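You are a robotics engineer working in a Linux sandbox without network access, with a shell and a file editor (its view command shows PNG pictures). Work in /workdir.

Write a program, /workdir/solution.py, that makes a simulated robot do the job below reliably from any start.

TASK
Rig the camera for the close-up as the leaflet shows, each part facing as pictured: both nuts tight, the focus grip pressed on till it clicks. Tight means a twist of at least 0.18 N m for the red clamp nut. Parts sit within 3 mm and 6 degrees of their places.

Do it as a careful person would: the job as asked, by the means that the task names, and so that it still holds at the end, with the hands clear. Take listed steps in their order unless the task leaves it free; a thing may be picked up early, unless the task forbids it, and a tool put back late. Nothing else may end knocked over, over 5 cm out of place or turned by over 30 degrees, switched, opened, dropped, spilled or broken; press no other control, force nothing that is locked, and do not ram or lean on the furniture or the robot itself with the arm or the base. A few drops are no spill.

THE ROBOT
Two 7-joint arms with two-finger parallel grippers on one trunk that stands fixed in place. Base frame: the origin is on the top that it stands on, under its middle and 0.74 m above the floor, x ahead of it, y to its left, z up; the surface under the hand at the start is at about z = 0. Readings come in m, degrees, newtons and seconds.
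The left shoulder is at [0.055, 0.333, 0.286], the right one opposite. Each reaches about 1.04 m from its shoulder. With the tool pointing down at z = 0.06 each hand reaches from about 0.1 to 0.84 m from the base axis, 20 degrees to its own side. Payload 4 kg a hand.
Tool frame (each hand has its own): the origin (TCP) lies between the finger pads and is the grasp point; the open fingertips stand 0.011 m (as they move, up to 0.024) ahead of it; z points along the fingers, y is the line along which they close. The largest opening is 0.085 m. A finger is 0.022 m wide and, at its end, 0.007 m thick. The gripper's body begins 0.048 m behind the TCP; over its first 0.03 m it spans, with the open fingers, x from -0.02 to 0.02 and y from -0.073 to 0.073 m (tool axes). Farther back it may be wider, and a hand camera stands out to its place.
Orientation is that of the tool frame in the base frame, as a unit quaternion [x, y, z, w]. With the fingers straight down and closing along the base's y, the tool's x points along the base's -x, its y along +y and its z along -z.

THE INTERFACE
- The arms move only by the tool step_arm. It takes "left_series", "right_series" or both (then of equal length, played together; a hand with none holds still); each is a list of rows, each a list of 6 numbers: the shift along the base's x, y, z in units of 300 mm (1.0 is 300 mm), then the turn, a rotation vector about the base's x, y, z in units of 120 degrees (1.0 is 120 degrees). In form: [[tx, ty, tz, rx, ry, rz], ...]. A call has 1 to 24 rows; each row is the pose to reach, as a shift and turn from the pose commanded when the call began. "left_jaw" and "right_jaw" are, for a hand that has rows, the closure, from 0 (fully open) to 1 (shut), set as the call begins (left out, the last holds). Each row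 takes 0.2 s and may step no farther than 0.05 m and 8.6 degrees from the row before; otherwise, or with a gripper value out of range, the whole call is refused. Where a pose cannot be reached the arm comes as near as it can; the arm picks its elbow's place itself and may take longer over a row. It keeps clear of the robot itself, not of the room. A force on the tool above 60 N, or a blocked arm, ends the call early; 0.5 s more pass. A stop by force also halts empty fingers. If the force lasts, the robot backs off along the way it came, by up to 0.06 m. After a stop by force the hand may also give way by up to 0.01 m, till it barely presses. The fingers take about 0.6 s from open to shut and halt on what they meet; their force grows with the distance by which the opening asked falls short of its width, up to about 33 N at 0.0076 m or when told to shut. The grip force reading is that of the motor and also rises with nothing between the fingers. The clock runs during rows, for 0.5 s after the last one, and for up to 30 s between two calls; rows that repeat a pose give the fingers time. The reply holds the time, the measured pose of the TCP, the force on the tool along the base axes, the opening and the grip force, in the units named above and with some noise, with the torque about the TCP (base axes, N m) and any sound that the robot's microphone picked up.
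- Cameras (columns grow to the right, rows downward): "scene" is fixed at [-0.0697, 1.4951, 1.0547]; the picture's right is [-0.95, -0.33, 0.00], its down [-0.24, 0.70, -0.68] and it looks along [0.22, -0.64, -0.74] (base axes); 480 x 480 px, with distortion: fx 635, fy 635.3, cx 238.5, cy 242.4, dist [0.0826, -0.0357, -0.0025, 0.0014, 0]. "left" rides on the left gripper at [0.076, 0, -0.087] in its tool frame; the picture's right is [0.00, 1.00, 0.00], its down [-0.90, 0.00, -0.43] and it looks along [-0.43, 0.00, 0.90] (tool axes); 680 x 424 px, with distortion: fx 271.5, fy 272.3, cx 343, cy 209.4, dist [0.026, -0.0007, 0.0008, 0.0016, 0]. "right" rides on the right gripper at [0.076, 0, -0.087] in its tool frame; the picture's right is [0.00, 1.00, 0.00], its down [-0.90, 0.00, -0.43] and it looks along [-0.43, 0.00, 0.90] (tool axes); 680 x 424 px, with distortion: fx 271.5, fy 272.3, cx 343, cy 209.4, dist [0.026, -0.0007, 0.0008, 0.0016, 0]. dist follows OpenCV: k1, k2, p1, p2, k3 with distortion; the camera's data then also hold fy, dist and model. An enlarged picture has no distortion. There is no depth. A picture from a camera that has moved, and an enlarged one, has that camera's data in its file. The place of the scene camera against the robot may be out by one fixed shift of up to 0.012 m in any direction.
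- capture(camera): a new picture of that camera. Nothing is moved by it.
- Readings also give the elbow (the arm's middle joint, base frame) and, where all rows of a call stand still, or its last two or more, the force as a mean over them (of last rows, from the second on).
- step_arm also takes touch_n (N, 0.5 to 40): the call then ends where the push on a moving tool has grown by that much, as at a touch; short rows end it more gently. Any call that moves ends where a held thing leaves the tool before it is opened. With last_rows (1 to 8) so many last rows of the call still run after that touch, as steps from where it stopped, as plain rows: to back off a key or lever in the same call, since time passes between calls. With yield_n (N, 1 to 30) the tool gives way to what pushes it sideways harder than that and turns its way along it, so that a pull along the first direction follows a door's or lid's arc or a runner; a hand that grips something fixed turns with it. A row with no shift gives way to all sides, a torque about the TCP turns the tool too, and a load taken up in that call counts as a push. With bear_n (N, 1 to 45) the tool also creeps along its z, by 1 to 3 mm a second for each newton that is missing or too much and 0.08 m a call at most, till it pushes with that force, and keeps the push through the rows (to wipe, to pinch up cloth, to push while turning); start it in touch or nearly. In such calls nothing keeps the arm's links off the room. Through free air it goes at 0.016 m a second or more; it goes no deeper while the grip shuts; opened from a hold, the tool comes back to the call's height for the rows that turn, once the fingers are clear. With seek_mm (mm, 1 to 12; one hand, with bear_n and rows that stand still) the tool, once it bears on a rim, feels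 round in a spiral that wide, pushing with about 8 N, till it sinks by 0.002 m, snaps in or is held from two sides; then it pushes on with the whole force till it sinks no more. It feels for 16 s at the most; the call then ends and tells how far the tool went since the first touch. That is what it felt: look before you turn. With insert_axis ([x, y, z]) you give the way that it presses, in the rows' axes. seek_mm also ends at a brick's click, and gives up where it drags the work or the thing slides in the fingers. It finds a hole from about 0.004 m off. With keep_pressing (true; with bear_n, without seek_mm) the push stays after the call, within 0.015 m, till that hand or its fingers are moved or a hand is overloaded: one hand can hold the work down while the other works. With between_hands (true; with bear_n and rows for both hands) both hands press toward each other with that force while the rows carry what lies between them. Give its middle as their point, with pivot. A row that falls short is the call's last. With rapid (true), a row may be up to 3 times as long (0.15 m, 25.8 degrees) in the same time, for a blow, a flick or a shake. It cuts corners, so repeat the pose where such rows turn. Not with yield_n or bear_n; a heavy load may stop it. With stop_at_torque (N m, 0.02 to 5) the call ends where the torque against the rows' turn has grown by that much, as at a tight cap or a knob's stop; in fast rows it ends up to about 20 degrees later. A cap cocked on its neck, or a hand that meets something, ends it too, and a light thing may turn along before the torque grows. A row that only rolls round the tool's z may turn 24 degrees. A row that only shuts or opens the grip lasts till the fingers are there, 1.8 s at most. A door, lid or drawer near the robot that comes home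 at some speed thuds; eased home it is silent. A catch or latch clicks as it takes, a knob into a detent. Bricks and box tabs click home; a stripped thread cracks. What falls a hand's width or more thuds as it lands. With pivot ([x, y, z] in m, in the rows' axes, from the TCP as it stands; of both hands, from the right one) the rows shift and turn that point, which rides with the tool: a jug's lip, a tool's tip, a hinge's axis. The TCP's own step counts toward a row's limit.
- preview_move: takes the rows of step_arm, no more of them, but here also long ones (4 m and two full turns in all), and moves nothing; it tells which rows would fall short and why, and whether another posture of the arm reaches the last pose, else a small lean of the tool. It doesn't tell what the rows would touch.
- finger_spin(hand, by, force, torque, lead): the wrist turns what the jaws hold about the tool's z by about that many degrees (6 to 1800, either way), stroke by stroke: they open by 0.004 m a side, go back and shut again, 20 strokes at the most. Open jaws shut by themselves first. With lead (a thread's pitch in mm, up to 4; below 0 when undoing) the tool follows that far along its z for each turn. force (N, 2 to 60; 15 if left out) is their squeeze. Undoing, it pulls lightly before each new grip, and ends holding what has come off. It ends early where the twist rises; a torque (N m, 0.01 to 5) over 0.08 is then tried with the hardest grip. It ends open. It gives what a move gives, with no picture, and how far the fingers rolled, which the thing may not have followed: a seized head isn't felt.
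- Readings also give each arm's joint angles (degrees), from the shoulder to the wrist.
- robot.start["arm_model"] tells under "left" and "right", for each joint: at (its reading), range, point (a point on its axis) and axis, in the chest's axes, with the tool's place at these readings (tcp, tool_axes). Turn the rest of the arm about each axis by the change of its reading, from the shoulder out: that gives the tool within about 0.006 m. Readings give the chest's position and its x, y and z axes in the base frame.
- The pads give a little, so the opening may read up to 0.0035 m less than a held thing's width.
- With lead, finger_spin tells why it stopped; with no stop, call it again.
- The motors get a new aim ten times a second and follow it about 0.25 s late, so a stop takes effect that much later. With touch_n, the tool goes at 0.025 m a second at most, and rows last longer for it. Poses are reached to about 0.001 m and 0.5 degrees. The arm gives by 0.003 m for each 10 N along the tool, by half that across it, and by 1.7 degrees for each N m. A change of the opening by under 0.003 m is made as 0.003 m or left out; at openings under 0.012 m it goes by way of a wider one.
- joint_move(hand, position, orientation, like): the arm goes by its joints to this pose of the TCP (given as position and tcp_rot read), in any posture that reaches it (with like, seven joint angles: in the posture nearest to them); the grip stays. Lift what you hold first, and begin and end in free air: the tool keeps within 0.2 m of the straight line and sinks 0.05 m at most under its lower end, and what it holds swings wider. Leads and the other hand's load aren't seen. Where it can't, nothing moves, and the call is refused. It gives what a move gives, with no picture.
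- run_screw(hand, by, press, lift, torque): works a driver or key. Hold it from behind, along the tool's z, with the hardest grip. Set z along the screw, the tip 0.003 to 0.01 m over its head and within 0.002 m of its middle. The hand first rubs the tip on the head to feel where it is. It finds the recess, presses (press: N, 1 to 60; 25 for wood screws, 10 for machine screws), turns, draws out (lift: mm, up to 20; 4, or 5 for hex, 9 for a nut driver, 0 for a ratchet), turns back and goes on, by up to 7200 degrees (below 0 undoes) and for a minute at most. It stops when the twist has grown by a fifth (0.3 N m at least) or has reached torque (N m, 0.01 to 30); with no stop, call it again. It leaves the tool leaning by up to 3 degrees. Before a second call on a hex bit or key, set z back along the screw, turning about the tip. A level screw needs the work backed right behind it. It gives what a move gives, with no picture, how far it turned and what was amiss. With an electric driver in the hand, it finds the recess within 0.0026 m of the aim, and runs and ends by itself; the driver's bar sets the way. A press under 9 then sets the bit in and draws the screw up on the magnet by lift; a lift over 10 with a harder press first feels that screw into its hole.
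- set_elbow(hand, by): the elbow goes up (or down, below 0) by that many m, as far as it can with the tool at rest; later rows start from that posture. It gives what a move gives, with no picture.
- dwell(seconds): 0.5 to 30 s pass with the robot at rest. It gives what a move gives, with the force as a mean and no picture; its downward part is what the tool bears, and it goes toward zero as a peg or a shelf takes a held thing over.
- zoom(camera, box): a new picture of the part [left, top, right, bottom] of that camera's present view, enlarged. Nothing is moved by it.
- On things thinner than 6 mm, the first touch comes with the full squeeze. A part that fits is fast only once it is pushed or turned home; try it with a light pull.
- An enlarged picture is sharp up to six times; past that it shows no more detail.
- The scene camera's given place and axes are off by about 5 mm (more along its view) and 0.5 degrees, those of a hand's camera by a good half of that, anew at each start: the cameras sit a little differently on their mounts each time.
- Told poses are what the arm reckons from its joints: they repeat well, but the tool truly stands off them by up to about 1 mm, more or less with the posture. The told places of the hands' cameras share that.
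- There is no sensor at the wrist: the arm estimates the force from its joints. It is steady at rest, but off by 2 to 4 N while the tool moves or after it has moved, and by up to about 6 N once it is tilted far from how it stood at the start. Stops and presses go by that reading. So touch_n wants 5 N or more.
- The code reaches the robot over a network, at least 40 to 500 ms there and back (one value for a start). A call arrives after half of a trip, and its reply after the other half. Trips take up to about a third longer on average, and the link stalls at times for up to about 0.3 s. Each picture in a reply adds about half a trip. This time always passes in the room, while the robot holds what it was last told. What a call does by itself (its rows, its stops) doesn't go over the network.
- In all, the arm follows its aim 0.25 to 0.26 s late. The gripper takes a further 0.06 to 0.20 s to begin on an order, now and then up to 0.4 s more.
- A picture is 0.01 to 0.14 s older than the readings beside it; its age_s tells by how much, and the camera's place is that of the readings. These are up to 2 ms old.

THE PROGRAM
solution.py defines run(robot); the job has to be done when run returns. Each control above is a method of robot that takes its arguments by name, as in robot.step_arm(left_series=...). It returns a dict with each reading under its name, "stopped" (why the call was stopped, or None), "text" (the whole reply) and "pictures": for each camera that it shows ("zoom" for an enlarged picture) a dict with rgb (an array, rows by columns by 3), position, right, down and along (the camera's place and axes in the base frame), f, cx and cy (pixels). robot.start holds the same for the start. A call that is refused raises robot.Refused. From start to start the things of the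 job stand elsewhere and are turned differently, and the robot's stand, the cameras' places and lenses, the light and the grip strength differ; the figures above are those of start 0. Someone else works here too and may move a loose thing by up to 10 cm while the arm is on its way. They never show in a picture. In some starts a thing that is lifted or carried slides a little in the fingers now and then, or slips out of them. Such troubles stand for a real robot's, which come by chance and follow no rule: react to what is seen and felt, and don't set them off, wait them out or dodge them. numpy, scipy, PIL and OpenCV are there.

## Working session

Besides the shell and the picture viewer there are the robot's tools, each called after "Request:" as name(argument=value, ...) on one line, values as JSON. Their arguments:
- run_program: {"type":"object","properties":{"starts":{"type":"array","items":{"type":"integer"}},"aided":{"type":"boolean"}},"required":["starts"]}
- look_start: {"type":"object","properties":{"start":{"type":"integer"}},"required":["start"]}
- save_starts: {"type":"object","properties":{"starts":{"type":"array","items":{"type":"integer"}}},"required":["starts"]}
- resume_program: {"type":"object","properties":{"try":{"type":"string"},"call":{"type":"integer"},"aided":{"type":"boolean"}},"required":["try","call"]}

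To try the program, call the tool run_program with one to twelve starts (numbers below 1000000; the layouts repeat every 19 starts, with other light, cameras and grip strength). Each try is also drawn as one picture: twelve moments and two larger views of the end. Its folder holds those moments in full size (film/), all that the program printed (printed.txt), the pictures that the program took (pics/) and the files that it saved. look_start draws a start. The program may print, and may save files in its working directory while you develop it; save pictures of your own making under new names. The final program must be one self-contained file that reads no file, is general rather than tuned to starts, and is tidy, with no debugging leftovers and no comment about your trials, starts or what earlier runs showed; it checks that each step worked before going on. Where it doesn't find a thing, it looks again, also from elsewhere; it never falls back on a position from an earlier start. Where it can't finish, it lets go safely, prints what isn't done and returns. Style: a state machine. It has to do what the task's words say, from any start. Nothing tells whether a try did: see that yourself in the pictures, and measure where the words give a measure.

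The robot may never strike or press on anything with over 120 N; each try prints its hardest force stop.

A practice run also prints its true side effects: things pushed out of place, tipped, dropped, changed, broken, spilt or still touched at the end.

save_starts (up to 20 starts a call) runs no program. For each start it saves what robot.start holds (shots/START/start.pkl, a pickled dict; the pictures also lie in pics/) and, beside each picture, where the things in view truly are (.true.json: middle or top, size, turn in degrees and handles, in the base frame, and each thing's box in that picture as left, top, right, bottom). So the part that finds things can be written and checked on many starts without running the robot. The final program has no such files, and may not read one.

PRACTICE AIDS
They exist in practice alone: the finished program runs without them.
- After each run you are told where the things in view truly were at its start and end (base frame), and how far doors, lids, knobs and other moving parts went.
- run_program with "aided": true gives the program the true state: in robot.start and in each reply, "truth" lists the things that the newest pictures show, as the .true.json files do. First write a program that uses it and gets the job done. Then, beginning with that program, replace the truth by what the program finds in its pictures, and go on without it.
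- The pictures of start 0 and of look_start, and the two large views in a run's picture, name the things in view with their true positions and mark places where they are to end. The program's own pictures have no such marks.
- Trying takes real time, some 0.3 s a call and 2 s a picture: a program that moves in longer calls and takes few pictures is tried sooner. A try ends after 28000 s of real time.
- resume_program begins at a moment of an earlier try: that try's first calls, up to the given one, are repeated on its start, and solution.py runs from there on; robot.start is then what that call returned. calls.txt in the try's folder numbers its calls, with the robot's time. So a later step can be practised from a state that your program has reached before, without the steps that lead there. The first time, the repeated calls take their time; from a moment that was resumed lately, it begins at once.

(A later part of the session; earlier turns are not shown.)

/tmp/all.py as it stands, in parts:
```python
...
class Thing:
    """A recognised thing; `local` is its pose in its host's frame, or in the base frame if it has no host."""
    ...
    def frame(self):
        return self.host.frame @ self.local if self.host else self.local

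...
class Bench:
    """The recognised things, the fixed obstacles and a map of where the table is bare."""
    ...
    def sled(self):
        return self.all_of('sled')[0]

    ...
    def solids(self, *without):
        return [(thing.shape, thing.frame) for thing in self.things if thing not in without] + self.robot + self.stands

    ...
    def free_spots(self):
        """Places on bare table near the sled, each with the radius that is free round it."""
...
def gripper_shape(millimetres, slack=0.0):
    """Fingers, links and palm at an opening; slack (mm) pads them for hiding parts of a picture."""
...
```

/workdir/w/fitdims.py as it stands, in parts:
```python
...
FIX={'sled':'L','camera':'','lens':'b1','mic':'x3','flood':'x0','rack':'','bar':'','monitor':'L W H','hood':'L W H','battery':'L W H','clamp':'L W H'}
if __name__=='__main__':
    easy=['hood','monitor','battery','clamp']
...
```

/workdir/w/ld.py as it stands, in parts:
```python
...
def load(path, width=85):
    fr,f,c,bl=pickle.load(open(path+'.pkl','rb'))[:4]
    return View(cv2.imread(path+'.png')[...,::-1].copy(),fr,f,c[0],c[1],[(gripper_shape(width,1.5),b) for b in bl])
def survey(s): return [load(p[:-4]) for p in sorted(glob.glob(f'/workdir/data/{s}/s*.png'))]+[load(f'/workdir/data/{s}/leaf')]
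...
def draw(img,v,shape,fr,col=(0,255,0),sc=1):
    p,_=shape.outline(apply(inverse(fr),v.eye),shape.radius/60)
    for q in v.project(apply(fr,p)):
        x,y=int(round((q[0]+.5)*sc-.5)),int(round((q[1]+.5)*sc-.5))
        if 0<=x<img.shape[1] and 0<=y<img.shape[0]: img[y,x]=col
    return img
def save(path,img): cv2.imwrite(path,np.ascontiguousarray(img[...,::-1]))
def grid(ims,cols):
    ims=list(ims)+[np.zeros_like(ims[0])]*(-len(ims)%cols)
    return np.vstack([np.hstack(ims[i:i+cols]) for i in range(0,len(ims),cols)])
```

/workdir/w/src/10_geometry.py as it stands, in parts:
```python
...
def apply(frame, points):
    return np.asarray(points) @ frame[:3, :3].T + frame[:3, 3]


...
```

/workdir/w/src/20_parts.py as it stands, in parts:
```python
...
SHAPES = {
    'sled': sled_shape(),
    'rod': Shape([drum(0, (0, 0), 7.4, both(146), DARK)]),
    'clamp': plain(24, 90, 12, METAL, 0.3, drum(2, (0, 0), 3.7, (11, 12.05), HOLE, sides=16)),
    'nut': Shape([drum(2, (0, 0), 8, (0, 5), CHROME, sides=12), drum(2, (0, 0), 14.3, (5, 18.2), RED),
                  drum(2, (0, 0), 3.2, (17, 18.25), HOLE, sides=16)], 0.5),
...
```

```bash
cd /workdir; cat w/src/40_bench.py w/src/50_arm.py
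```

```text
# ---------------------------------------------------------------- what stands on the table

@dataclass(eq=False)
class Thing:
    """A recognised thing; `local` is its pose in its host's frame, or in the base frame if it has no host."""
    kind: str
    local: np.ndarray
    host: 'Thing' = None

    @property
    def shape(self):
        return SHAPES[self.kind]

    @property
    def frame(self):
        return self.host.frame @ self.local if self.host else self.local

    @property
    def centre(self):
        return apply(self.frame, self.shape.middle)

    def put(self, frame, host=None):
        self.host, self.local = host, inverse(host.frame) @ frame if host else frame


def nearest_gap(points, solids, limit):
    """The least distance of the points from the (shape, pose) pairs, up to a limit."""
    low, high = points.min(0), points.max(0)
    for shape, frame in solids:
        corners = apply(frame, shape.corners)
        if (corners.min(0) - limit < high).all() and (corners.max(0) + limit > low).all():
            local = (points - frame[:3, 3]) @ frame[:3, :3]
            local = local[((local > shape.low - max(limit, 0)) & (local < shape.high + max(limit, 0))).all(1)]
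            if len(local):
                limit = min(limit, shape.distance(local).min())
    return limit


def table_slack(kind):
    """The lens may lie in its cradle, and a rod in its rack or beside it."""
    return ON_TABLE + np.array([0, 0, {'lens': 3, 'rod': 1}.get(kind, 0) * MM, 0, 0, 0])


class Bench:
    """The recognised things, the fixed obstacles and a map of where the table is bare."""

    def __init__(self, shoulders):
        self.things = []
        self.robot = [(SHAPES['trunk'], np.eye(4))] + [(SHAPES['column'], pose(*at[:2])) for at in shoulders]
        self.stands = []
        self.cells, self.bare = np.zeros((0, 3)), np.zeros(0, bool)
        self.clutter = None
        self.rejected = []

    def all_of(self, kind):
        return [thing for thing in self.things if thing.kind == kind]

    @property
    def sled(self):
        return self.all_of('sled')[0]

    def family(self, thing):
        """The thing and all that is mounted on it."""
        return [thing] + [member for child in self.things if child.host is thing for member in self.family(child)]

    def pieces(self, thing):
        return [(member.shape, inverse(thing.frame) @ member.frame) for member in self.family(thing)]

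    def solids(self, *without):
        return [(thing.shape, thing.frame) for thing in self.things if thing not in without] + self.robot + self.stands

    def missing(self, kind):
        return max(sum(step[0] == kind for step in LEAFLET), 1) - len(self.all_of(kind))

    def is_taken(self, shape, frame):
        """Whether a thing at this pose would lie inside something known."""
        core = apply(frame, (shape.probe[::4] + shape.middle) / 2)
        inside = sum(other.distance(apply(inverse(at), core)) < 0 for other, at in self.solids())
        return np.mean(inside > 0) > 0.12

    def best_match(self, kind, frame, views, reach, others):
        """Fits a kind near a pose, also turned end for end if that looks alike; gives its verdict and pose."""
        shape, starts = SHAPES[kind], [frame]
        if KINDS[kind].period == 360 and kind != 'sled':
            starts.append(frame @ shift(shape.middle) @ pose(yaw=180) @ shift(-shape.middle))
        frames = [fit(alone(shape), start, views, reach, table_slack(kind), others) for start in starts]
        return max(((judge(shape, at, views, others), at) for at in frames), key=lambda pair: pair[0].score)

    def recognise(self, kind, sweep, restings=None):
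        """Adds as many things of a kind as are missing and can be made out in the sweep."""
        shape, traits = SHAPES[kind], KINDS[kind]
        guesses = [guess for resting in restings or [pose(z=traits.rest * MM)]
                   for guess in sweep.search(shape, resting, traits.period or 1, 14)]
        guesses = [frame for _, frame in sorted(guesses, key=lambda guess: -guess[0])
                   if not any(name == kind and apart(frame, at)[0] < 0.015 for name, at in self.rejected)]
        while self.missing(kind) > 0:
            others = self.solids()
            guesses = [frame for frame in guesses if not self.is_taken(shape, frame)]
            matches = [self.best_match(kind, frame, sweep.views, 5 * MM, others) for frame in guesses[:4]]
            matches = [(verdict.score, at) for verdict, at in matches if not self.is_taken(shape, at)]
            score, frame = max(matches, key=lambda pair: pair[0], default=(0, None))
            if score < traits.proof:
                return
            self.things.append(Thing(kind, frame))

    def recognise_all(self, views):
        """Looks for everything that is missing in the kit's part of the table, large things first."""
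        y = self.sled.frame[1, 3]
        sweep = Sweep(views, (-0.04, y - 0.46), (0.7, y + 0.42), 0.16)
        for kind in KINDS:
            if self.missing(kind) > 0 and kind in CARDS and self.all_of('card rack'):
                middle = self.all_of('card rack')[0].frame[:2, 3]
                self.recognise(kind, Sweep(views, middle - 0.08, middle + 0.08))
            if self.missing(kind) > 0:
                self.recognise(kind, sweep)
            if kind == 'rod rack' and not self.stands:
                self.place_leaflets(views)
        return sweep

    def place_leaflets(self, views):
        """The leaflet leans behind the racks; the place to its right belongs to another job's leaflet."""
        guesses = [pose(*(rack.frame[:2, 3] + offset)) for kind, offset in
                   (('card rack', (0.035, 0.26)), ('rod rack', (0.045, 0))) for rack in self.all_of(kind)]
        guesses.append(pose(*(self.sled.frame[:2, 3] + (0.15, 0))))
        slack = ON_TABLE * [1, 1, 1, 1, 1, 0.05]
        frames = [fit(alone(SHAPES['leaflet']), guess, views, 0.012, slack, self.solids()) for guess in guesses]
        frame = max(frames, key=lambda at: judge(SHAPES['leaflet'], at, views, self.solids()).edges)
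        self.stands = [(SHAPES['leaflet stand'], frame @ pose(y=y)) for y in (0, -0.68)]

    def map_table(self, sweep):
        """Marks where the table is bare, and where something low stands that is no part of the kit."""
        shares = []
        for layer in (0, 3):
            plain_sum, total = 0, 0
            for image, weight, view in sweep.flattened(layer):
                colours = cv2.blur(image / view.grey, (3, 3))
                value, spread = colours.max(2), np.ptp(colours, axis=2)
                plain_sum += weight * ((spread < 0.11 * value) & (value > 0.55) & (value < 1.42))
                total += weight
            shares.append((plain_sum / (total + 1e-6), total))
        step = (slice(sweep.pad, -sweep.pad, 3),) * 2
        self.cells = np.dstack([sweep.grid[step], np.full(sweep.grid[step].shape[:2], 0.01)]).reshape(-1, 3)
        self.bare = ((shares[0][0] > 0.5) & (shares[0][1] > 0.3))[step].ravel()
        foreign = ((shares[1][0] < 0.12) & (shares[1][1] > 0.6))[step].ravel()
        for shape, frame in self.solids():
            foreign &= shape.distance(apply(inverse(frame), self.cells)) > 0.016
        self.clutter = cKDTree(np.vstack([self.cells[foreign], -UP]))

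    def free_spots(self):
        """Places on bare table near the sled, each with the radius that is free round it."""
        taken = ~self.bare
        for shape, frame in self.solids():
            taken |= shape.distance(apply(inverse(frame), self.cells)) < 0.004
        room = cKDTree(self.cells[taken]).query(self.cells)[0]
        offset = self.cells - self.sled.centre
        room[(np.abs(offset[:, 1]) > 0.37) | (self.cells[:, 0] > 0.5) | (self.cells[:, 0] < 0.05)] = 0
        spots = []
        while room.max() > 0.025 and len(spots) < 14:
            best = room.argmax()
            spots.append((self.cells[best, :2], room[best]))
            room[np.linalg.norm(self.cells - self.cells[best], axis=1) < 0.06] = 0
        return spots


# ---------------------------------------------------------------- the arms

UPPER_ARM, FOREARM, WRIST = 0.4208, 0.3143, 0.3095
FULL_OPENING = 0.0853
STRAIGHT_DOWN = np.diag([-1.0, 1.0, -1.0, 1.0])


class Setback(Exception):
    """A step did not work out; the state machine decides what to try next."""


def fingertip(width):
    """How far the fingertips stand ahead of the TCP at an opening."""
    return math.sqrt(0.0571 ** 2 - (width / 2 - 0.005) ** 2) - 0.032


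@lru_cache(maxsize=None)
def gripper_shape(millimetres, slack=0.0):
    """Fingers, links and palm at an opening; slack (mm) pads them for hiding parts of a picture."""
    inner, tip = millimetres / 2, fingertip(millimetres * MM) / MM
    solids = [box(both(20 + slack), both(40), (-100, -47), DARK)]
    for side in (-1, 1):
        def slab(half, corners):
            return (*(np.array([(x, side * y, z) for y, z in corners]) for x in both(half + slack)), DARK)
        near, far, end = inner - slack / 2, inner + 7.3 + slack, tip + 2 * slack
        solids += [slab(11, [(near, end), (far, end), (far, tip - 38), (near, tip - 38)]),
                   slab(9, [(inner + 7, tip - 9), (far + 2, tip - 9), (far + 3, tip - 38), (inner + 7, tip - 38)]),
                   slab(19.5, [(inner + 1, end - 38), (inner + 13, end - 34), (inner + 32 + slack, end - 46),
                               (72 + slack, -90), (8, -100)])]
    return Shape(solids)


WRIST_SKIN = Shape([drum(2, (0, 0), 40, (-310, -90), DARK), box((-53, -30), both(20), (-128, -78), DARK),
                    box((38, 96), both(20), (-112, -68), DARK), box((35, 92), both(47), (-180, -130), DARK)]).skin(0.02)


@lru_cache(maxsize=None)
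def hand_skin(millimetres, spacing):
    """Surface points of the whole hand: the pads first, then the rest."""
    points = gripper_shape(millimetres).skin(spacing)
    pads = points[:, 2] > fingertip(millimetres * MM) - 0.034
    rest = points[~pads]
    rest = rest[np.unique(np.round(rest / 0.009), axis=0, return_index=True)[1]]
    return points[pads], np.vstack([rest, WRIST_SKIN])


def tool_pose(position, yaw, lean=(0.0, 0.0)):
    """The tool pointing down at a yaw, then leaning about its own x and y (degrees)."""
    return pose(*position, yaw) @ STRAIGHT_DOWN @ turn([lean[0], lean[1], 0], 1)


def yaw_and_lean(tool):
    """The inverse of tool_pose for the orientation."""
    up = -tool[2, :3]
    axis = np.cross(up, UP)
    lean = unit(axis) * math.degrees(math.atan2(np.linalg.norm(axis), up[2]))
    return yaw_of(tool @ turn(-lean, 1) @ STRAIGHT_DOWN), lean[:2]


class Arm:
    """One arm with its gripper and hand camera."""

    def __init__(self, link, side):
        self.link, self.side, self.sign = link, side, 1 if side == 'left' else -1
        self.shoulder = np.array(link.reply['chest position']) if 'chest position' in link.reply else UP * 0.2856
        base = link.robot.start['arm_model'][side]['point']
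        self.shoulder = self.shoulder + [base[0][0], base[0][1], base[1][2]]
        self.lens = link.robot.start['pictures'][side]
        self.told_mount = inverse(self.tool) @ frame_of(self.lens)
        self.correction = np.eye(4)
        self.calibrated = False

    def reading(self, name):
        return self.link.reply[f'{self.side}_{name}']

    @property
    def tool(self):
        frame = shift(self.reading('position'))
        frame[:3, :3] = Rotation.from_quat(self.reading('tcp_rot')).as_matrix()
        return frame

    @property
    def width(self):
        return self.reading('grip_width')

    @property
    def mount(self):
        return self.told_mount @ self.correction

    def posture(self, tool):
        """Joint angles and elbow with the elbow up, or None where the pose is out of reach."""
        wrist = tool[:3, 3] - WRIST * tool[:3, 2] - self.shoulder
        cosine = (wrist @ wrist - UPPER_ARM ** 2 - FOREARM ** 2) / (2 * UPPER_ARM * FOREARM)
        if not -0.8 < cosine < 0.975:
            return None
        bend, bearing = math.acos(cosine), math.atan2(wrist[1], wrist[0])
        lift = (math.atan2(math.hypot(*wrist[:2]), wrist[2])
                - math.atan2(FOREARM * math.sin(bend), UPPER_ARM + FOREARM * cosine))
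        out, aside = (np.array([math.cos(a), math.sin(a), 0]) for a in (bearing, bearing + math.pi / 2))
        forearm = out * math.sin(lift + bend) + UP * math.cos(lift + bend)
        under = out * math.cos(lift + bend) - UP * math.sin(lift + bend)
        hand = np.array([under, aside, forearm]) @ tool[:3, :3]
        joints = np.degrees([-self.sign * bearing, lift, 0, bend, self.sign * math.atan2(hand[1, 2], hand[0, 2]),
                             math.acos(np.clip(hand[2, 2], -1, 1)), self.sign * math.atan2(-hand[2, 1], hand[2, 0])])
        if not 12 < joints[5] < 113 or abs(joints[0]) > 150 or abs(joints[4]) > 100:
            return None
        return joints, self.shoulder + UPPER_ARM * (out * math.sin(lift) + UP * math.cos(lift))

    def play(self, poses, width=None, **options):
        """Runs through the poses, one a row; gives why it stopped early, or None."""
        for first in range(0, len(poses), 20):
            now = self.tool
            steps = [difference(now, goal) for goal in poses[first:first + 20]]
            rows = [np.r_[step[:3] / 0.3, np.degrees(step[3:]) / 120].tolist() for step in steps]
            if width is not None:
                options[f'{self.side}_jaw'] = float(np.clip(1 - width / FULL_OPENING, 0, 1))
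            reply = self.link.call('step_arm', **{f'{self.side}_series': rows}, **options)
            if reply['stopped']:
                return reply['stopped']
            distance, angle = apart(self.tool, poses[first:first + 20][-1])
            if 'out of reach' in reply['text'] and (distance > 3 * MM or angle > 1.5):
                return 'out of reach'
        return None

    def line(self, goal, pace=0.04, width=None, **options):
        """A straight move; pace is the length of a row."""
        return self.play(between(self.tool, goal, pace), width, **options)

    def set_width(self, width):
        self.play([self.tool], width)

    def look(self, points=None, margin=0.0):
        """A picture enlarged on the given points, or of the whole view."""
        size = np.array(self.lens['rgb'].shape[1::-1])
        low, high = np.zeros(2), size
        if points is not None:
            wide = View(self.lens['rgb'], self.tool @ self.mount, self.lens['f'], self.lens['cx'], self.lens['cy'])
            pixels = np.clip(wide.project(points), 0, size)
            pad = margin * wide.f / np.linalg.norm(points.mean(0) - wide.eye) + 4
            low, high = np.maximum(pixels.min(0) - pad, 0), np.minimum(pixels.max(0) + pad, size)
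            half = size / 2 * np.clip(((high - low) / size).max(), 0.2, 1)
            middle = np.clip((low + high) / 2, half, size - half)
            low, high = middle - half, middle + half
        picture = self.link.call('zoom', camera=self.side, box=[int(round(v)) for v in (*low, *high)])['pictures']['zoom']
        fingers = (gripper_shape(round(self.width / MM), 1.5), self.tool)
        return View(picture['rgb'], frame_of(picture) @ self.correction, picture['f'], picture['cx'], picture['cy'],
                    [fingers])


def between(start, goal, pace):
    """Evenly spaced poses on the straight way to the goal."""
    step = difference(start, goal)
    count = max(1, math.ceil(max(np.linalg.norm(step[:3]) / pace, math.degrees(np.linalg.norm(step[3:])) / 7)))
    return [nudged(start, step * (i + 1) / count) for i in range(count)]


def frame_of(picture):
    frame = shift(picture['position'])
    frame[:3, :3] = Rotation.from_matrix(np.c_[picture['right'], picture['down'], picture['along']]).as_matrix()
    return frame


class Link:
    """The robot and its latest reply."""

    def __init__(self, robot):
        self.robot, self.reply = robot, robot.start

    def call(self, name, **arguments):
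        try:
            reply = getattr(self.robot, name)(**arguments)
        except self.robot.Refused as refusal:
            raise Setback(f'{name} was refused: {refusal}') from None
        self.reply = {**self.reply, **reply}
        return reply
```

```bash
cd /workdir; cat w/exp_survey.py w/t_bench.py w/ld.py w/build.sh; ls data | head -80; ls runs | tail -20
```

```text
import pickle, os
def keep(name, v):
    os.makedirs('my', exist_ok=True)
    cv2.imwrite(f'my/{name}.png', v.rgb[..., ::-1]); pickle.dump((v.frame, v.f, v.centre, [b[1] for b in v.blockers]), open(f'my/{name}.pkl', 'wb'))
def polar(arm, r, az, z, roll=0, lean=0):
    return tool_pose([*(arm.shoulder[:2] + r * np.array([math.cos(math.radians(az)), math.sin(math.radians(az))])), z], az + 180 + roll, (0, lean))
def co(arm, t):
    d = t[:2, 3] - arm.shoulder[:2]; y, l = yaw_and_lean(t)
    return np.r_[np.hypot(*d), math.degrees(math.atan2(d[1], d[0])), t[2, 3], y, l]
def swing(arm, goal):
    a = arm.tool
    c0, c1 = co(arm, a), co(arm, goal)
    q0 = arm.posture(a)[0][6]; q0 += round((arm.reading('joint angles')[6] - q0) / 360) * 360
    q1 = arm.posture(goal)[0][6]
    want = c0[3] + (c1[1] - c0[1]) - arm.sign * (q1 - q0)
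    c1[3] += round((want - c1[3]) / 360) * 360
    n = int(max(np.hypot(np.hypot(c1[0] - c0[0], c1[2] - c0[2]), math.radians(c1[1] - c0[1]) * max(c0[0], c1[0])) / .044, np.linalg.norm(c1[3:] - c0[3:]) / 7.5)) + 1
    P = []
    for i in range(n):
        c = c0 + (c1 - c0) * (i + 1) / n
        P.append(tool_pose([*(arm.shoulder[:2] + c[0] * np.array([math.cos(math.radians(c[1])), math.sin(math.radians(c[1]))])), c[2]], c[3], c[4:]))
    r = arm.play(P)
    if r: print('swing', r, arm.reading('joint angles'))
def run(robot):
    link = Link(robot); L, R = Arm(link, 'left'), Arm(link, 'right')
    for a in (R, L):
        t = a.tool; t[2, 3] = 0.36; a.line(t)
    y = [t for t in robot.start['truth'] if t['name'].startswith('green')][0]['centre'][1] + 0.24
    c = co(R, R.tool)
    t = R.tool; t[:2, 3] = R.shoulder[:2] + (t[:2, 3] - R.shoulder[:2]) * 0.27 / c[0]; R.line(t)
    az = min(c[1], math.degrees(math.asin(np.clip((y - 0.62 + 0.33) / 0.27, -0.87, 1))))
    t = pose(*R.shoulder) @ pose(yaw=az - c[1]) @ inverse(pose(*R.shoulder)) @ R.tool
    swing(R, t)
    for k, (r, az, z, lean) in enumerate([(0.3, 100, 0.37, 0), (0.53, 70, 0.37, 12), (0.3, 60, 0.37, 0), (0.55, 35, 0.37, 12), (0.3, 10, 0.37, 0), (0.55, -2, 0.37, 12), (0.3, -35, 0.37, 0), (0.56, -35, 0.37, 15), (0.45, -68, 0.37, 0), (0.68, -55, 0.37, 25)]):
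        g = polar(L, r, az, z, 0, lean)
        if g[1, 3] < y - 0.4 or g[1, 3] > y + 0.5: continue
        swing(L, g)
        keep(f's{k}', L.look())
    swing(L, tool_pose([0.4, y, 0.36], 180, (0, 30)))
    keep('leaf', L.look(np.array([[0.525, y - 0.22, 0], [0.525, y + 0.22, 0], [0.66, y - 0.22, 0.28], [0.66, y + 0.22, 0.28]])))
exec(open('/workdir/w/ld.py').read())
for s in map(int,sys.argv[1:]):
    V=survey(s);T=truth(s);t0=time.time()
    sled,corr=pickle.load(open(f'data/cal{s}.pkl','rb'))
    b=Bench([(.06,.33),(.06,-.33)])
    for v in V: v.frame=v.frame@corr; v.blockers+=b.robot
    b.things.append(Thing('sled',sled))
    sw=b.recognise_all(V); t1=time.time(); b.map_table(sw)
    msg=[]
    for t in b.things:
        P=KINDS[t.kind].period or 1
        d=[(np.linalg.norm(t.frame[:3,3]-g[:3,3]),abs(wrap((yaw_of(t.frame)-yaw_of(g))*360/P))*P/360) for m,g in T if m==t.kind]
        if d and (min(d)[0]>.004 or min(d)[1]>3): msg.append(f'{t.kind} {min(d)[0]*1e3:.0f}mm {min(d)[1]:.0f}deg')
        if t.kind=='nut' and t.frame[1,3]-sled[1,3]<-.4: msg.append('LID')
    print(s,'missing',[k for k in KINDS if b.missing(k)],msg,'leaflet',b.stands[0][1][:2,3],round(yaw_of(b.stands[0][1]),1),f'{t1-t0:.0f}s {time.time()-t1:.1f}s',flush=True)
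    pickle.dump(([(t.kind,t.frame) for t in b.things],[f for _,f in b.stands],b.cells,b.bare,b.clutter.data),open(f'data/bench{s}.pkl','wb'))
import glob, pickle, json, os, sys, time
src=''.join(open(f).read() for f in sorted(glob.glob('/workdir/w/src/*.py')))
exec(compile(src,'/tmp/all.py','exec')); open('/tmp/all.py','w').write(src)
np.set_printoptions(precision=3,suppress=True,linewidth=170)
def load(path, width=85):
    fr,f,c,bl=pickle.load(open(path+'.pkl','rb'))[:4]
    return View(cv2.imread(path+'.png')[...,::-1].copy(),fr,f,c[0],c[1],[(gripper_shape(width,1.5),b) for b in bl])
def survey(s): return [load(p[:-4]) for p in sorted(glob.glob(f'/workdir/data/{s}/s*.png'))]+[load(f'/workdir/data/{s}/leaf')]
NAMES={'camera sled':'sled','carbon rod':'rod','rod clamp':'clamp','film camera':'camera','macro lens':'lens','filter hood':'hood','orange lens filter':'orange','green lens filter':'green','memory cartridge':'cartridge','camera battery':'battery','accessory bar':'bar','little monitor':'monitor','camera microphone':'microphone','camera floodlight':'floodlight','white diffuser':'diffuser'}
def truth(s):
    out=[]
    for f in glob.glob(f'/workdir/shots/{s}/pics/*.true.json'):
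        for t in json.load(open(f))['things']:
            n=NAMES.get(t['name'])
            if not n: continue
            sh=SHAPES[n]; fr=pose(*t['centre'],t['yaw'])@shift(-sh.middle)
            if n not in('rod','lens'): fr[2,3]=0.004 if n in('green','orange','diffuser','cartridge') else 0
            if not any(m==n and np.linalg.norm(g[:3,3]-fr[:3,3])<.005 for m,g in out): out.append((n,fr))
    return out
def draw(img,v,shape,fr,col=(0,255,0),sc=1):
    p,_=shape.outline(apply(inverse(fr),v.eye),shape.radius/60)
    for q in v.project(apply(fr,p)):
        x,y=int(round((q[0]+.5)*sc-.5)),int(round((q[1]+.5)*sc-.5))
        if 0<=x<img.shape[1] and 0<=y<img.shape[0]: img[y,x]=col
    return img
def save(path,img): cv2.imwrite(path,np.ascontiguousarray(img[...,::-1]))
def grid(ims,cols):
    ims=list(ims)+[np.zeros_like(ims[0])]*(-len(ims)%cols)
    return np.vstack([np.hstack(ims[i:i+cols]) for i in range(0,len(ims),cols)])
#!/bin/bash
# usage: build.sh [extra files...]
cd /workdir
cat w/src/*.py "$@" > solution.py
python3 -c "import ast;ast.parse(open('solution.py').read())"
0
1
10
11
12
13
14
15
16
17
18
2
3
4
5
6
7
8
9
bench0.pkl
bench1.pkl
bench10.pkl
bench11.pkl
bench12.pkl
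bench13.pkl
bench14.pkl
bench15.pkl
bench16.pkl
bench17.pkl
bench18.pkl
bench2.pkl
bench3.pkl
bench4.pkl
bench5.pkl
bench6.pkl
bench7.pkl
bench8.pkl
bench9.pkl
cal0.pkl
cal1.pkl
cal10.pkl
cal11.pkl
cal12.pkl
cal13.pkl
cal14.pkl
cal15.pkl
cal16.pkl
cal17.pkl
cal18.pkl
cal2.pkl
cal3.pkl
cal4.pkl
cal5.pkl
cal6.pkl
cal7.pkl
cal8.pkl
cal9.pkl
cand0.pkl
cand1.pkl
cand10.pkl
cand11.pkl
cand12.pkl
cand13.pkl
cand14.pkl
cand15.pkl
cand16.pkl
cand17.pkl
cand18.pkl
cand2.pkl
cand3.pkl
cand4.pkl
cand5.pkl
cand6.pkl
cand7.pkl
cand8.pkl
cand9.pkl
012_start0
013_start0
013_start1
013_start10
013_start11
013_start2
013_start3
013_start4
013_start5
013_start6
013_start7
013_start8
013_start9
014_start12
014_start13
014_start14
014_start15
014_start16
014_start17
014_start18
```

View /workdir/start0/pics/000_scene.png

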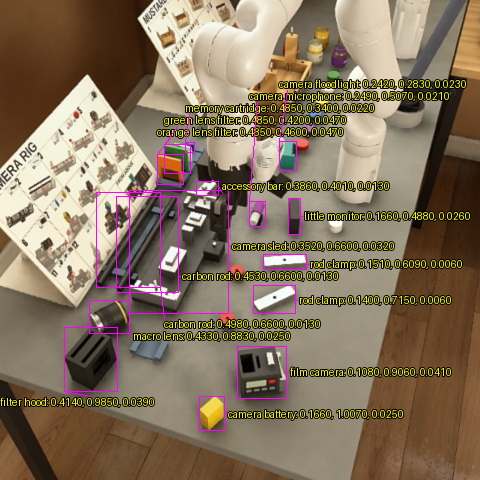

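```bash
cd /workdir; cat > w/t_map.py <<'EOF'
exec(open('/workdir/w/ld.py').read())
def bench(s):
    th,st,cells,bare,cl=pickle.load(open(f'/workdir/data/bench{s}.pkl','rb'))
    b=Bench([(.06,.33),(.06,-.33)])
    b.things=[Thing(k,f) for k,f in th]; b.stands=[(SHAPES['leaflet stand'],f) for f in st]; b.cells,b.bare,b.clutter=cells,bare,cKDTree(cl)
    return b
def plot(b,s,sc=620):
    y0=b.sled.frame[1,3]
    img=np.full((int(.82*sc),int(.96*sc),3),60,np.uint8)
    P=lambda p:(int((y0+.45-p[1])*sc),int((.72-p[0])*sc))
    for c,ba in zip(b.cells,b.bare): cv2.circle(img,P(c),3,(170,170,170) if ba else (110,110,110),-1)
    for c in b.clutter.data: cv2.circle(img,P(c),2,(255,0,255),-1)
    for sh,fr in b.solids():
        for lo,hi in sh.rings:
            if sh is SHAPES['trunk'] and hi[0,2]>.3: continue
            cv2.polylines(img,[cv2.convexHull(np.array([P(p) for p in apply(fr,np.vstack([lo,hi]))]))],True,(0,0,0),1)
    for t in b.things: cv2.putText(img,t.kind[:5],P(t.centre),0,.35,(0,0,255))
    for c,r in b.free_spots(): cv2.circle(img,P(c),int(r*sc),(0,200,0),1)
    cv2.putText(img,f'{s} y={y0:.2f}',(5,15),0,.5,(255,255,0))
    return img
if __name__=='__main__':
    save('w/a.png',grid([plot(bench(s),s) for s in map(int,sys.argv[1:])],3))
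EOF
python3 w/t_map.py 0 1 2 3 4 5; cat runs/014_start15/calls.txt | head -20
```

```text
1 1.3 s step_arm
2 2.4 s step_arm
3 4.2 s step_arm
4 5.9 s step_arm
5 10.0 s step_arm
6 10.0 s zoom
7 13.2 s step_arm
8 13.2 s zoom
9 15.8 s step_arm
10 15.8 s zoom
11 18.8 s step_arm
12 18.8 s zoom
13 21.7 s step_arm
14 21.8 s zoom
15 24.5 s step_arm
16 24.6 s zoom
17 27.9 s step_arm
18 28.0 s zoom
19 30.5 s step_arm
20 30.6 s zoom
```

View /workdir/w/a.png

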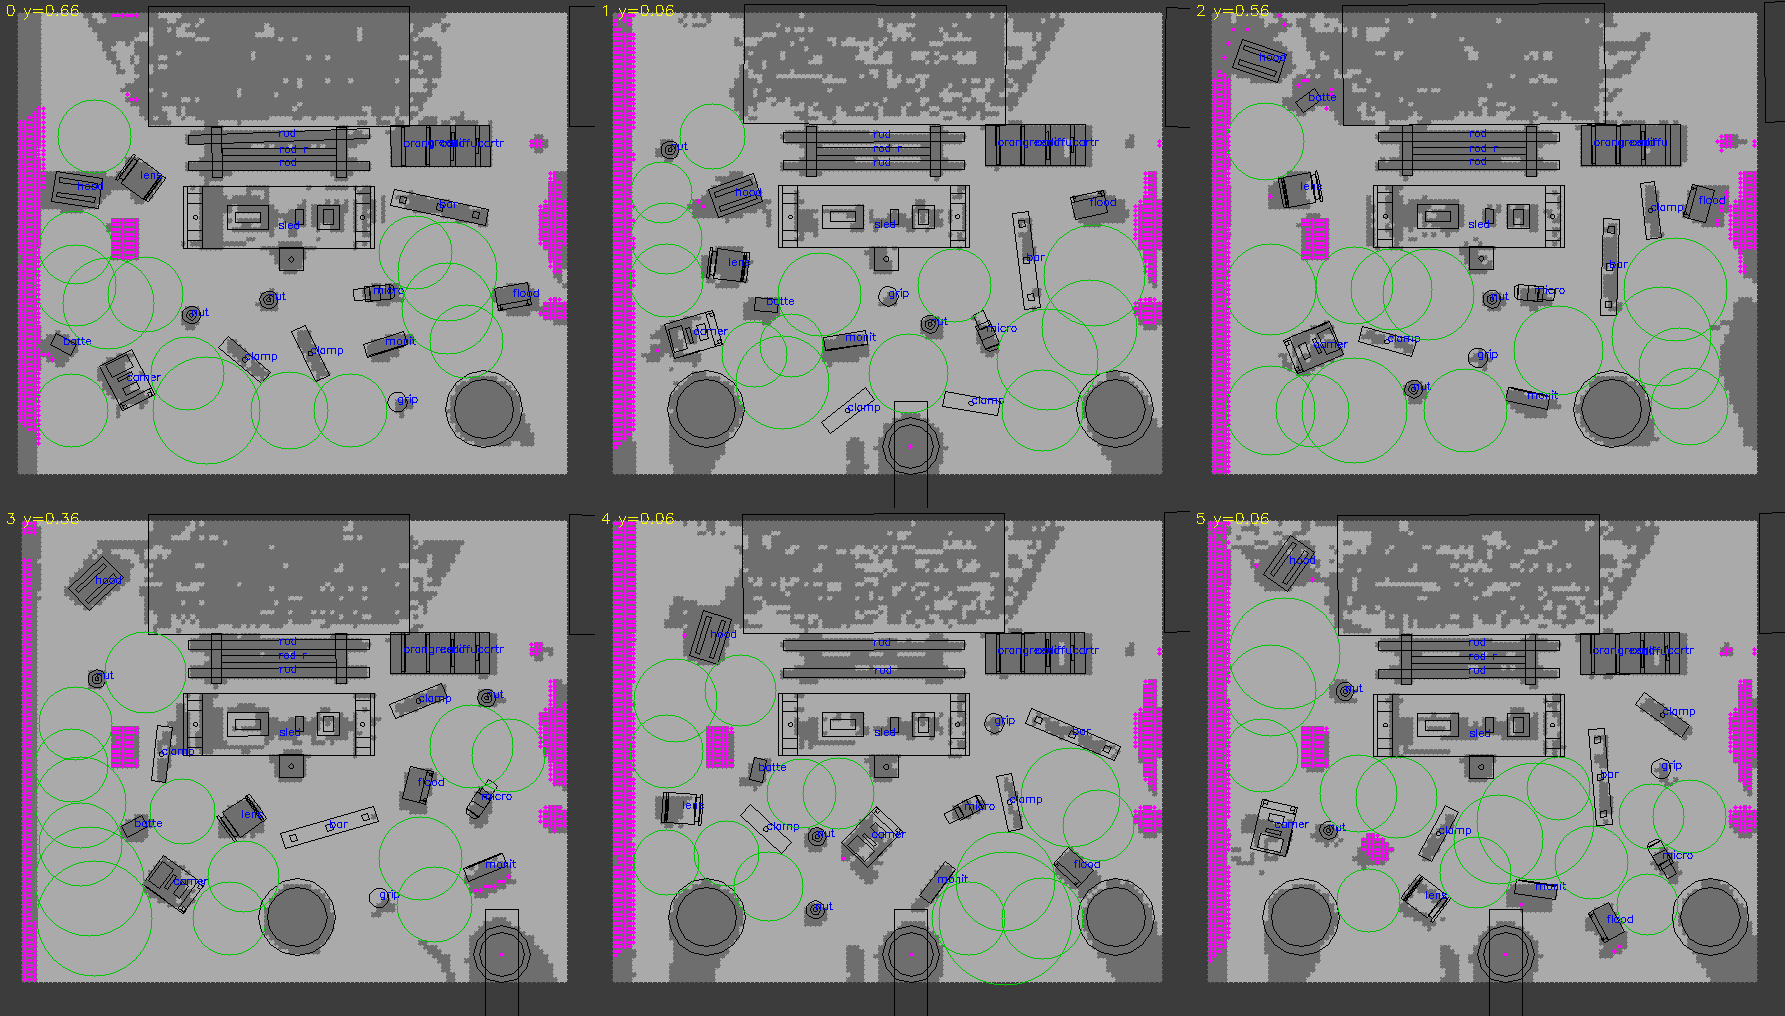

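```bash
cd /workdir; python3 - <<'EOF'
exec(open('/workdir/w/ld.py').read())
st=pickle.load(open('shots/0/start.pkl','rb'))
print(st.keys()); print(st['arm_model']['left']['range']); print(st['text'][:1500] if 'text' in st else '')
V=survey(3)
v=V[2]; img=cv2.resize(v.rgb,None,fx=2,fy=2,interpolation=cv2.INTER_CUBIC); print(v.size,v.f)
draw(img,v,gripper_shape(85),v.blockers[0][1],sc=2)
save('w/a.png',img)
print(json.load(open(glob.glob('shots/0/pics/*scene.true.json')[0]))['things'][:3])
EOF
```

```text
dict_keys(['stopped', 'text', 'time_s', 'left_position', 'left_tcp_rot', 'left_wrist_force', 'left_wrist_torque', 'left_grip_width', 'left_grip_force', 'left_joint angles', 'left_elbow', 'right_position', 'right_tcp_rot', 'right_wrist_force', 'right_wrist_torque', 'right_grip_width', 'right_grip_force', 'right_joint angles', 'right_elbow', 'chest position', 'chest axes', 'pictures', 'arm_model'])
[[-175.0, 175.0], [-126.0, 126.0], [-175.0, 175.0], [2.0, 145.0], [-175.0, 175.0], [-117.0, 117.0], [-175.0, 175.0]]
time_s: 0.0
left_position: [0.2054, 0.7809, 0.2866]
left_tcp_rot: [0.0, 1.0, 0.0, 0.0]
left_wrist_force: [0.0, 0.0, 0.0]
left_wrist_torque: [0.0, 0.0, 0.0]
left_grip_width: 0.0853
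left_grip_force: 0.0
left_joint angles: [-62.0, 23.7, 15.6, 80.6, -6.4, 76.5, -102.1]
left_elbow: [0.1349, 0.4839, 0.6698]
right_position: [0.3744, 0.0382, 0.3264]
right_tcp_rot: [0.001, 1.0, 0.0, 0.0]
right_wrist_force: [0.0, 0.0, 0.0]
right_wrist_torque: [0.0, 0.0, 0.0]
right_grip_width: 0.0853
right_grip_force: 0.1
right_joint angles: [49.0, 24.1, -0.6, 72.1, 0.2, 83.8, 130.4]
right_elbow: [0.1769, -0.2041, 0.6702]
chest position: [0.0002, 0.0001, 0.2856]
chest axes: [[1.0, 0.0, 0.0], [0.0, 1.0, 0.0], [0.0, 0.0, 1.0]]
[680 423] 276.0
[{'name': 'camera sled', 'centre': [0.352, 0.66, 0.032], 'size': [0.31, 0.136, 0.064], 'yaw': -90.0, 'tilt': 0, 'foot_top_z': [0.0, 0.064], 'box': [129, 190, 228, 313]}, {'name': 'carbon rod', 'centre': [0.453, 0.66, 0.013], 'size': [0.292, 0.015, 0.015], 'yaw': -90.0, 'tilt': 6, 'foot_top_z': [0.005, 0.022], 'box': [116, 196, 178, 292]}, {'name': 'rod clamp', 'centre': [0.14, 0.715, 0.006], 'size': [0.024, 0.09, 0.012], 'yaw': 139.0, 'tilt': 0, 'foot_top_z': [0.0, 0.012], 'box': [253, 285, 295, 313]}]
```

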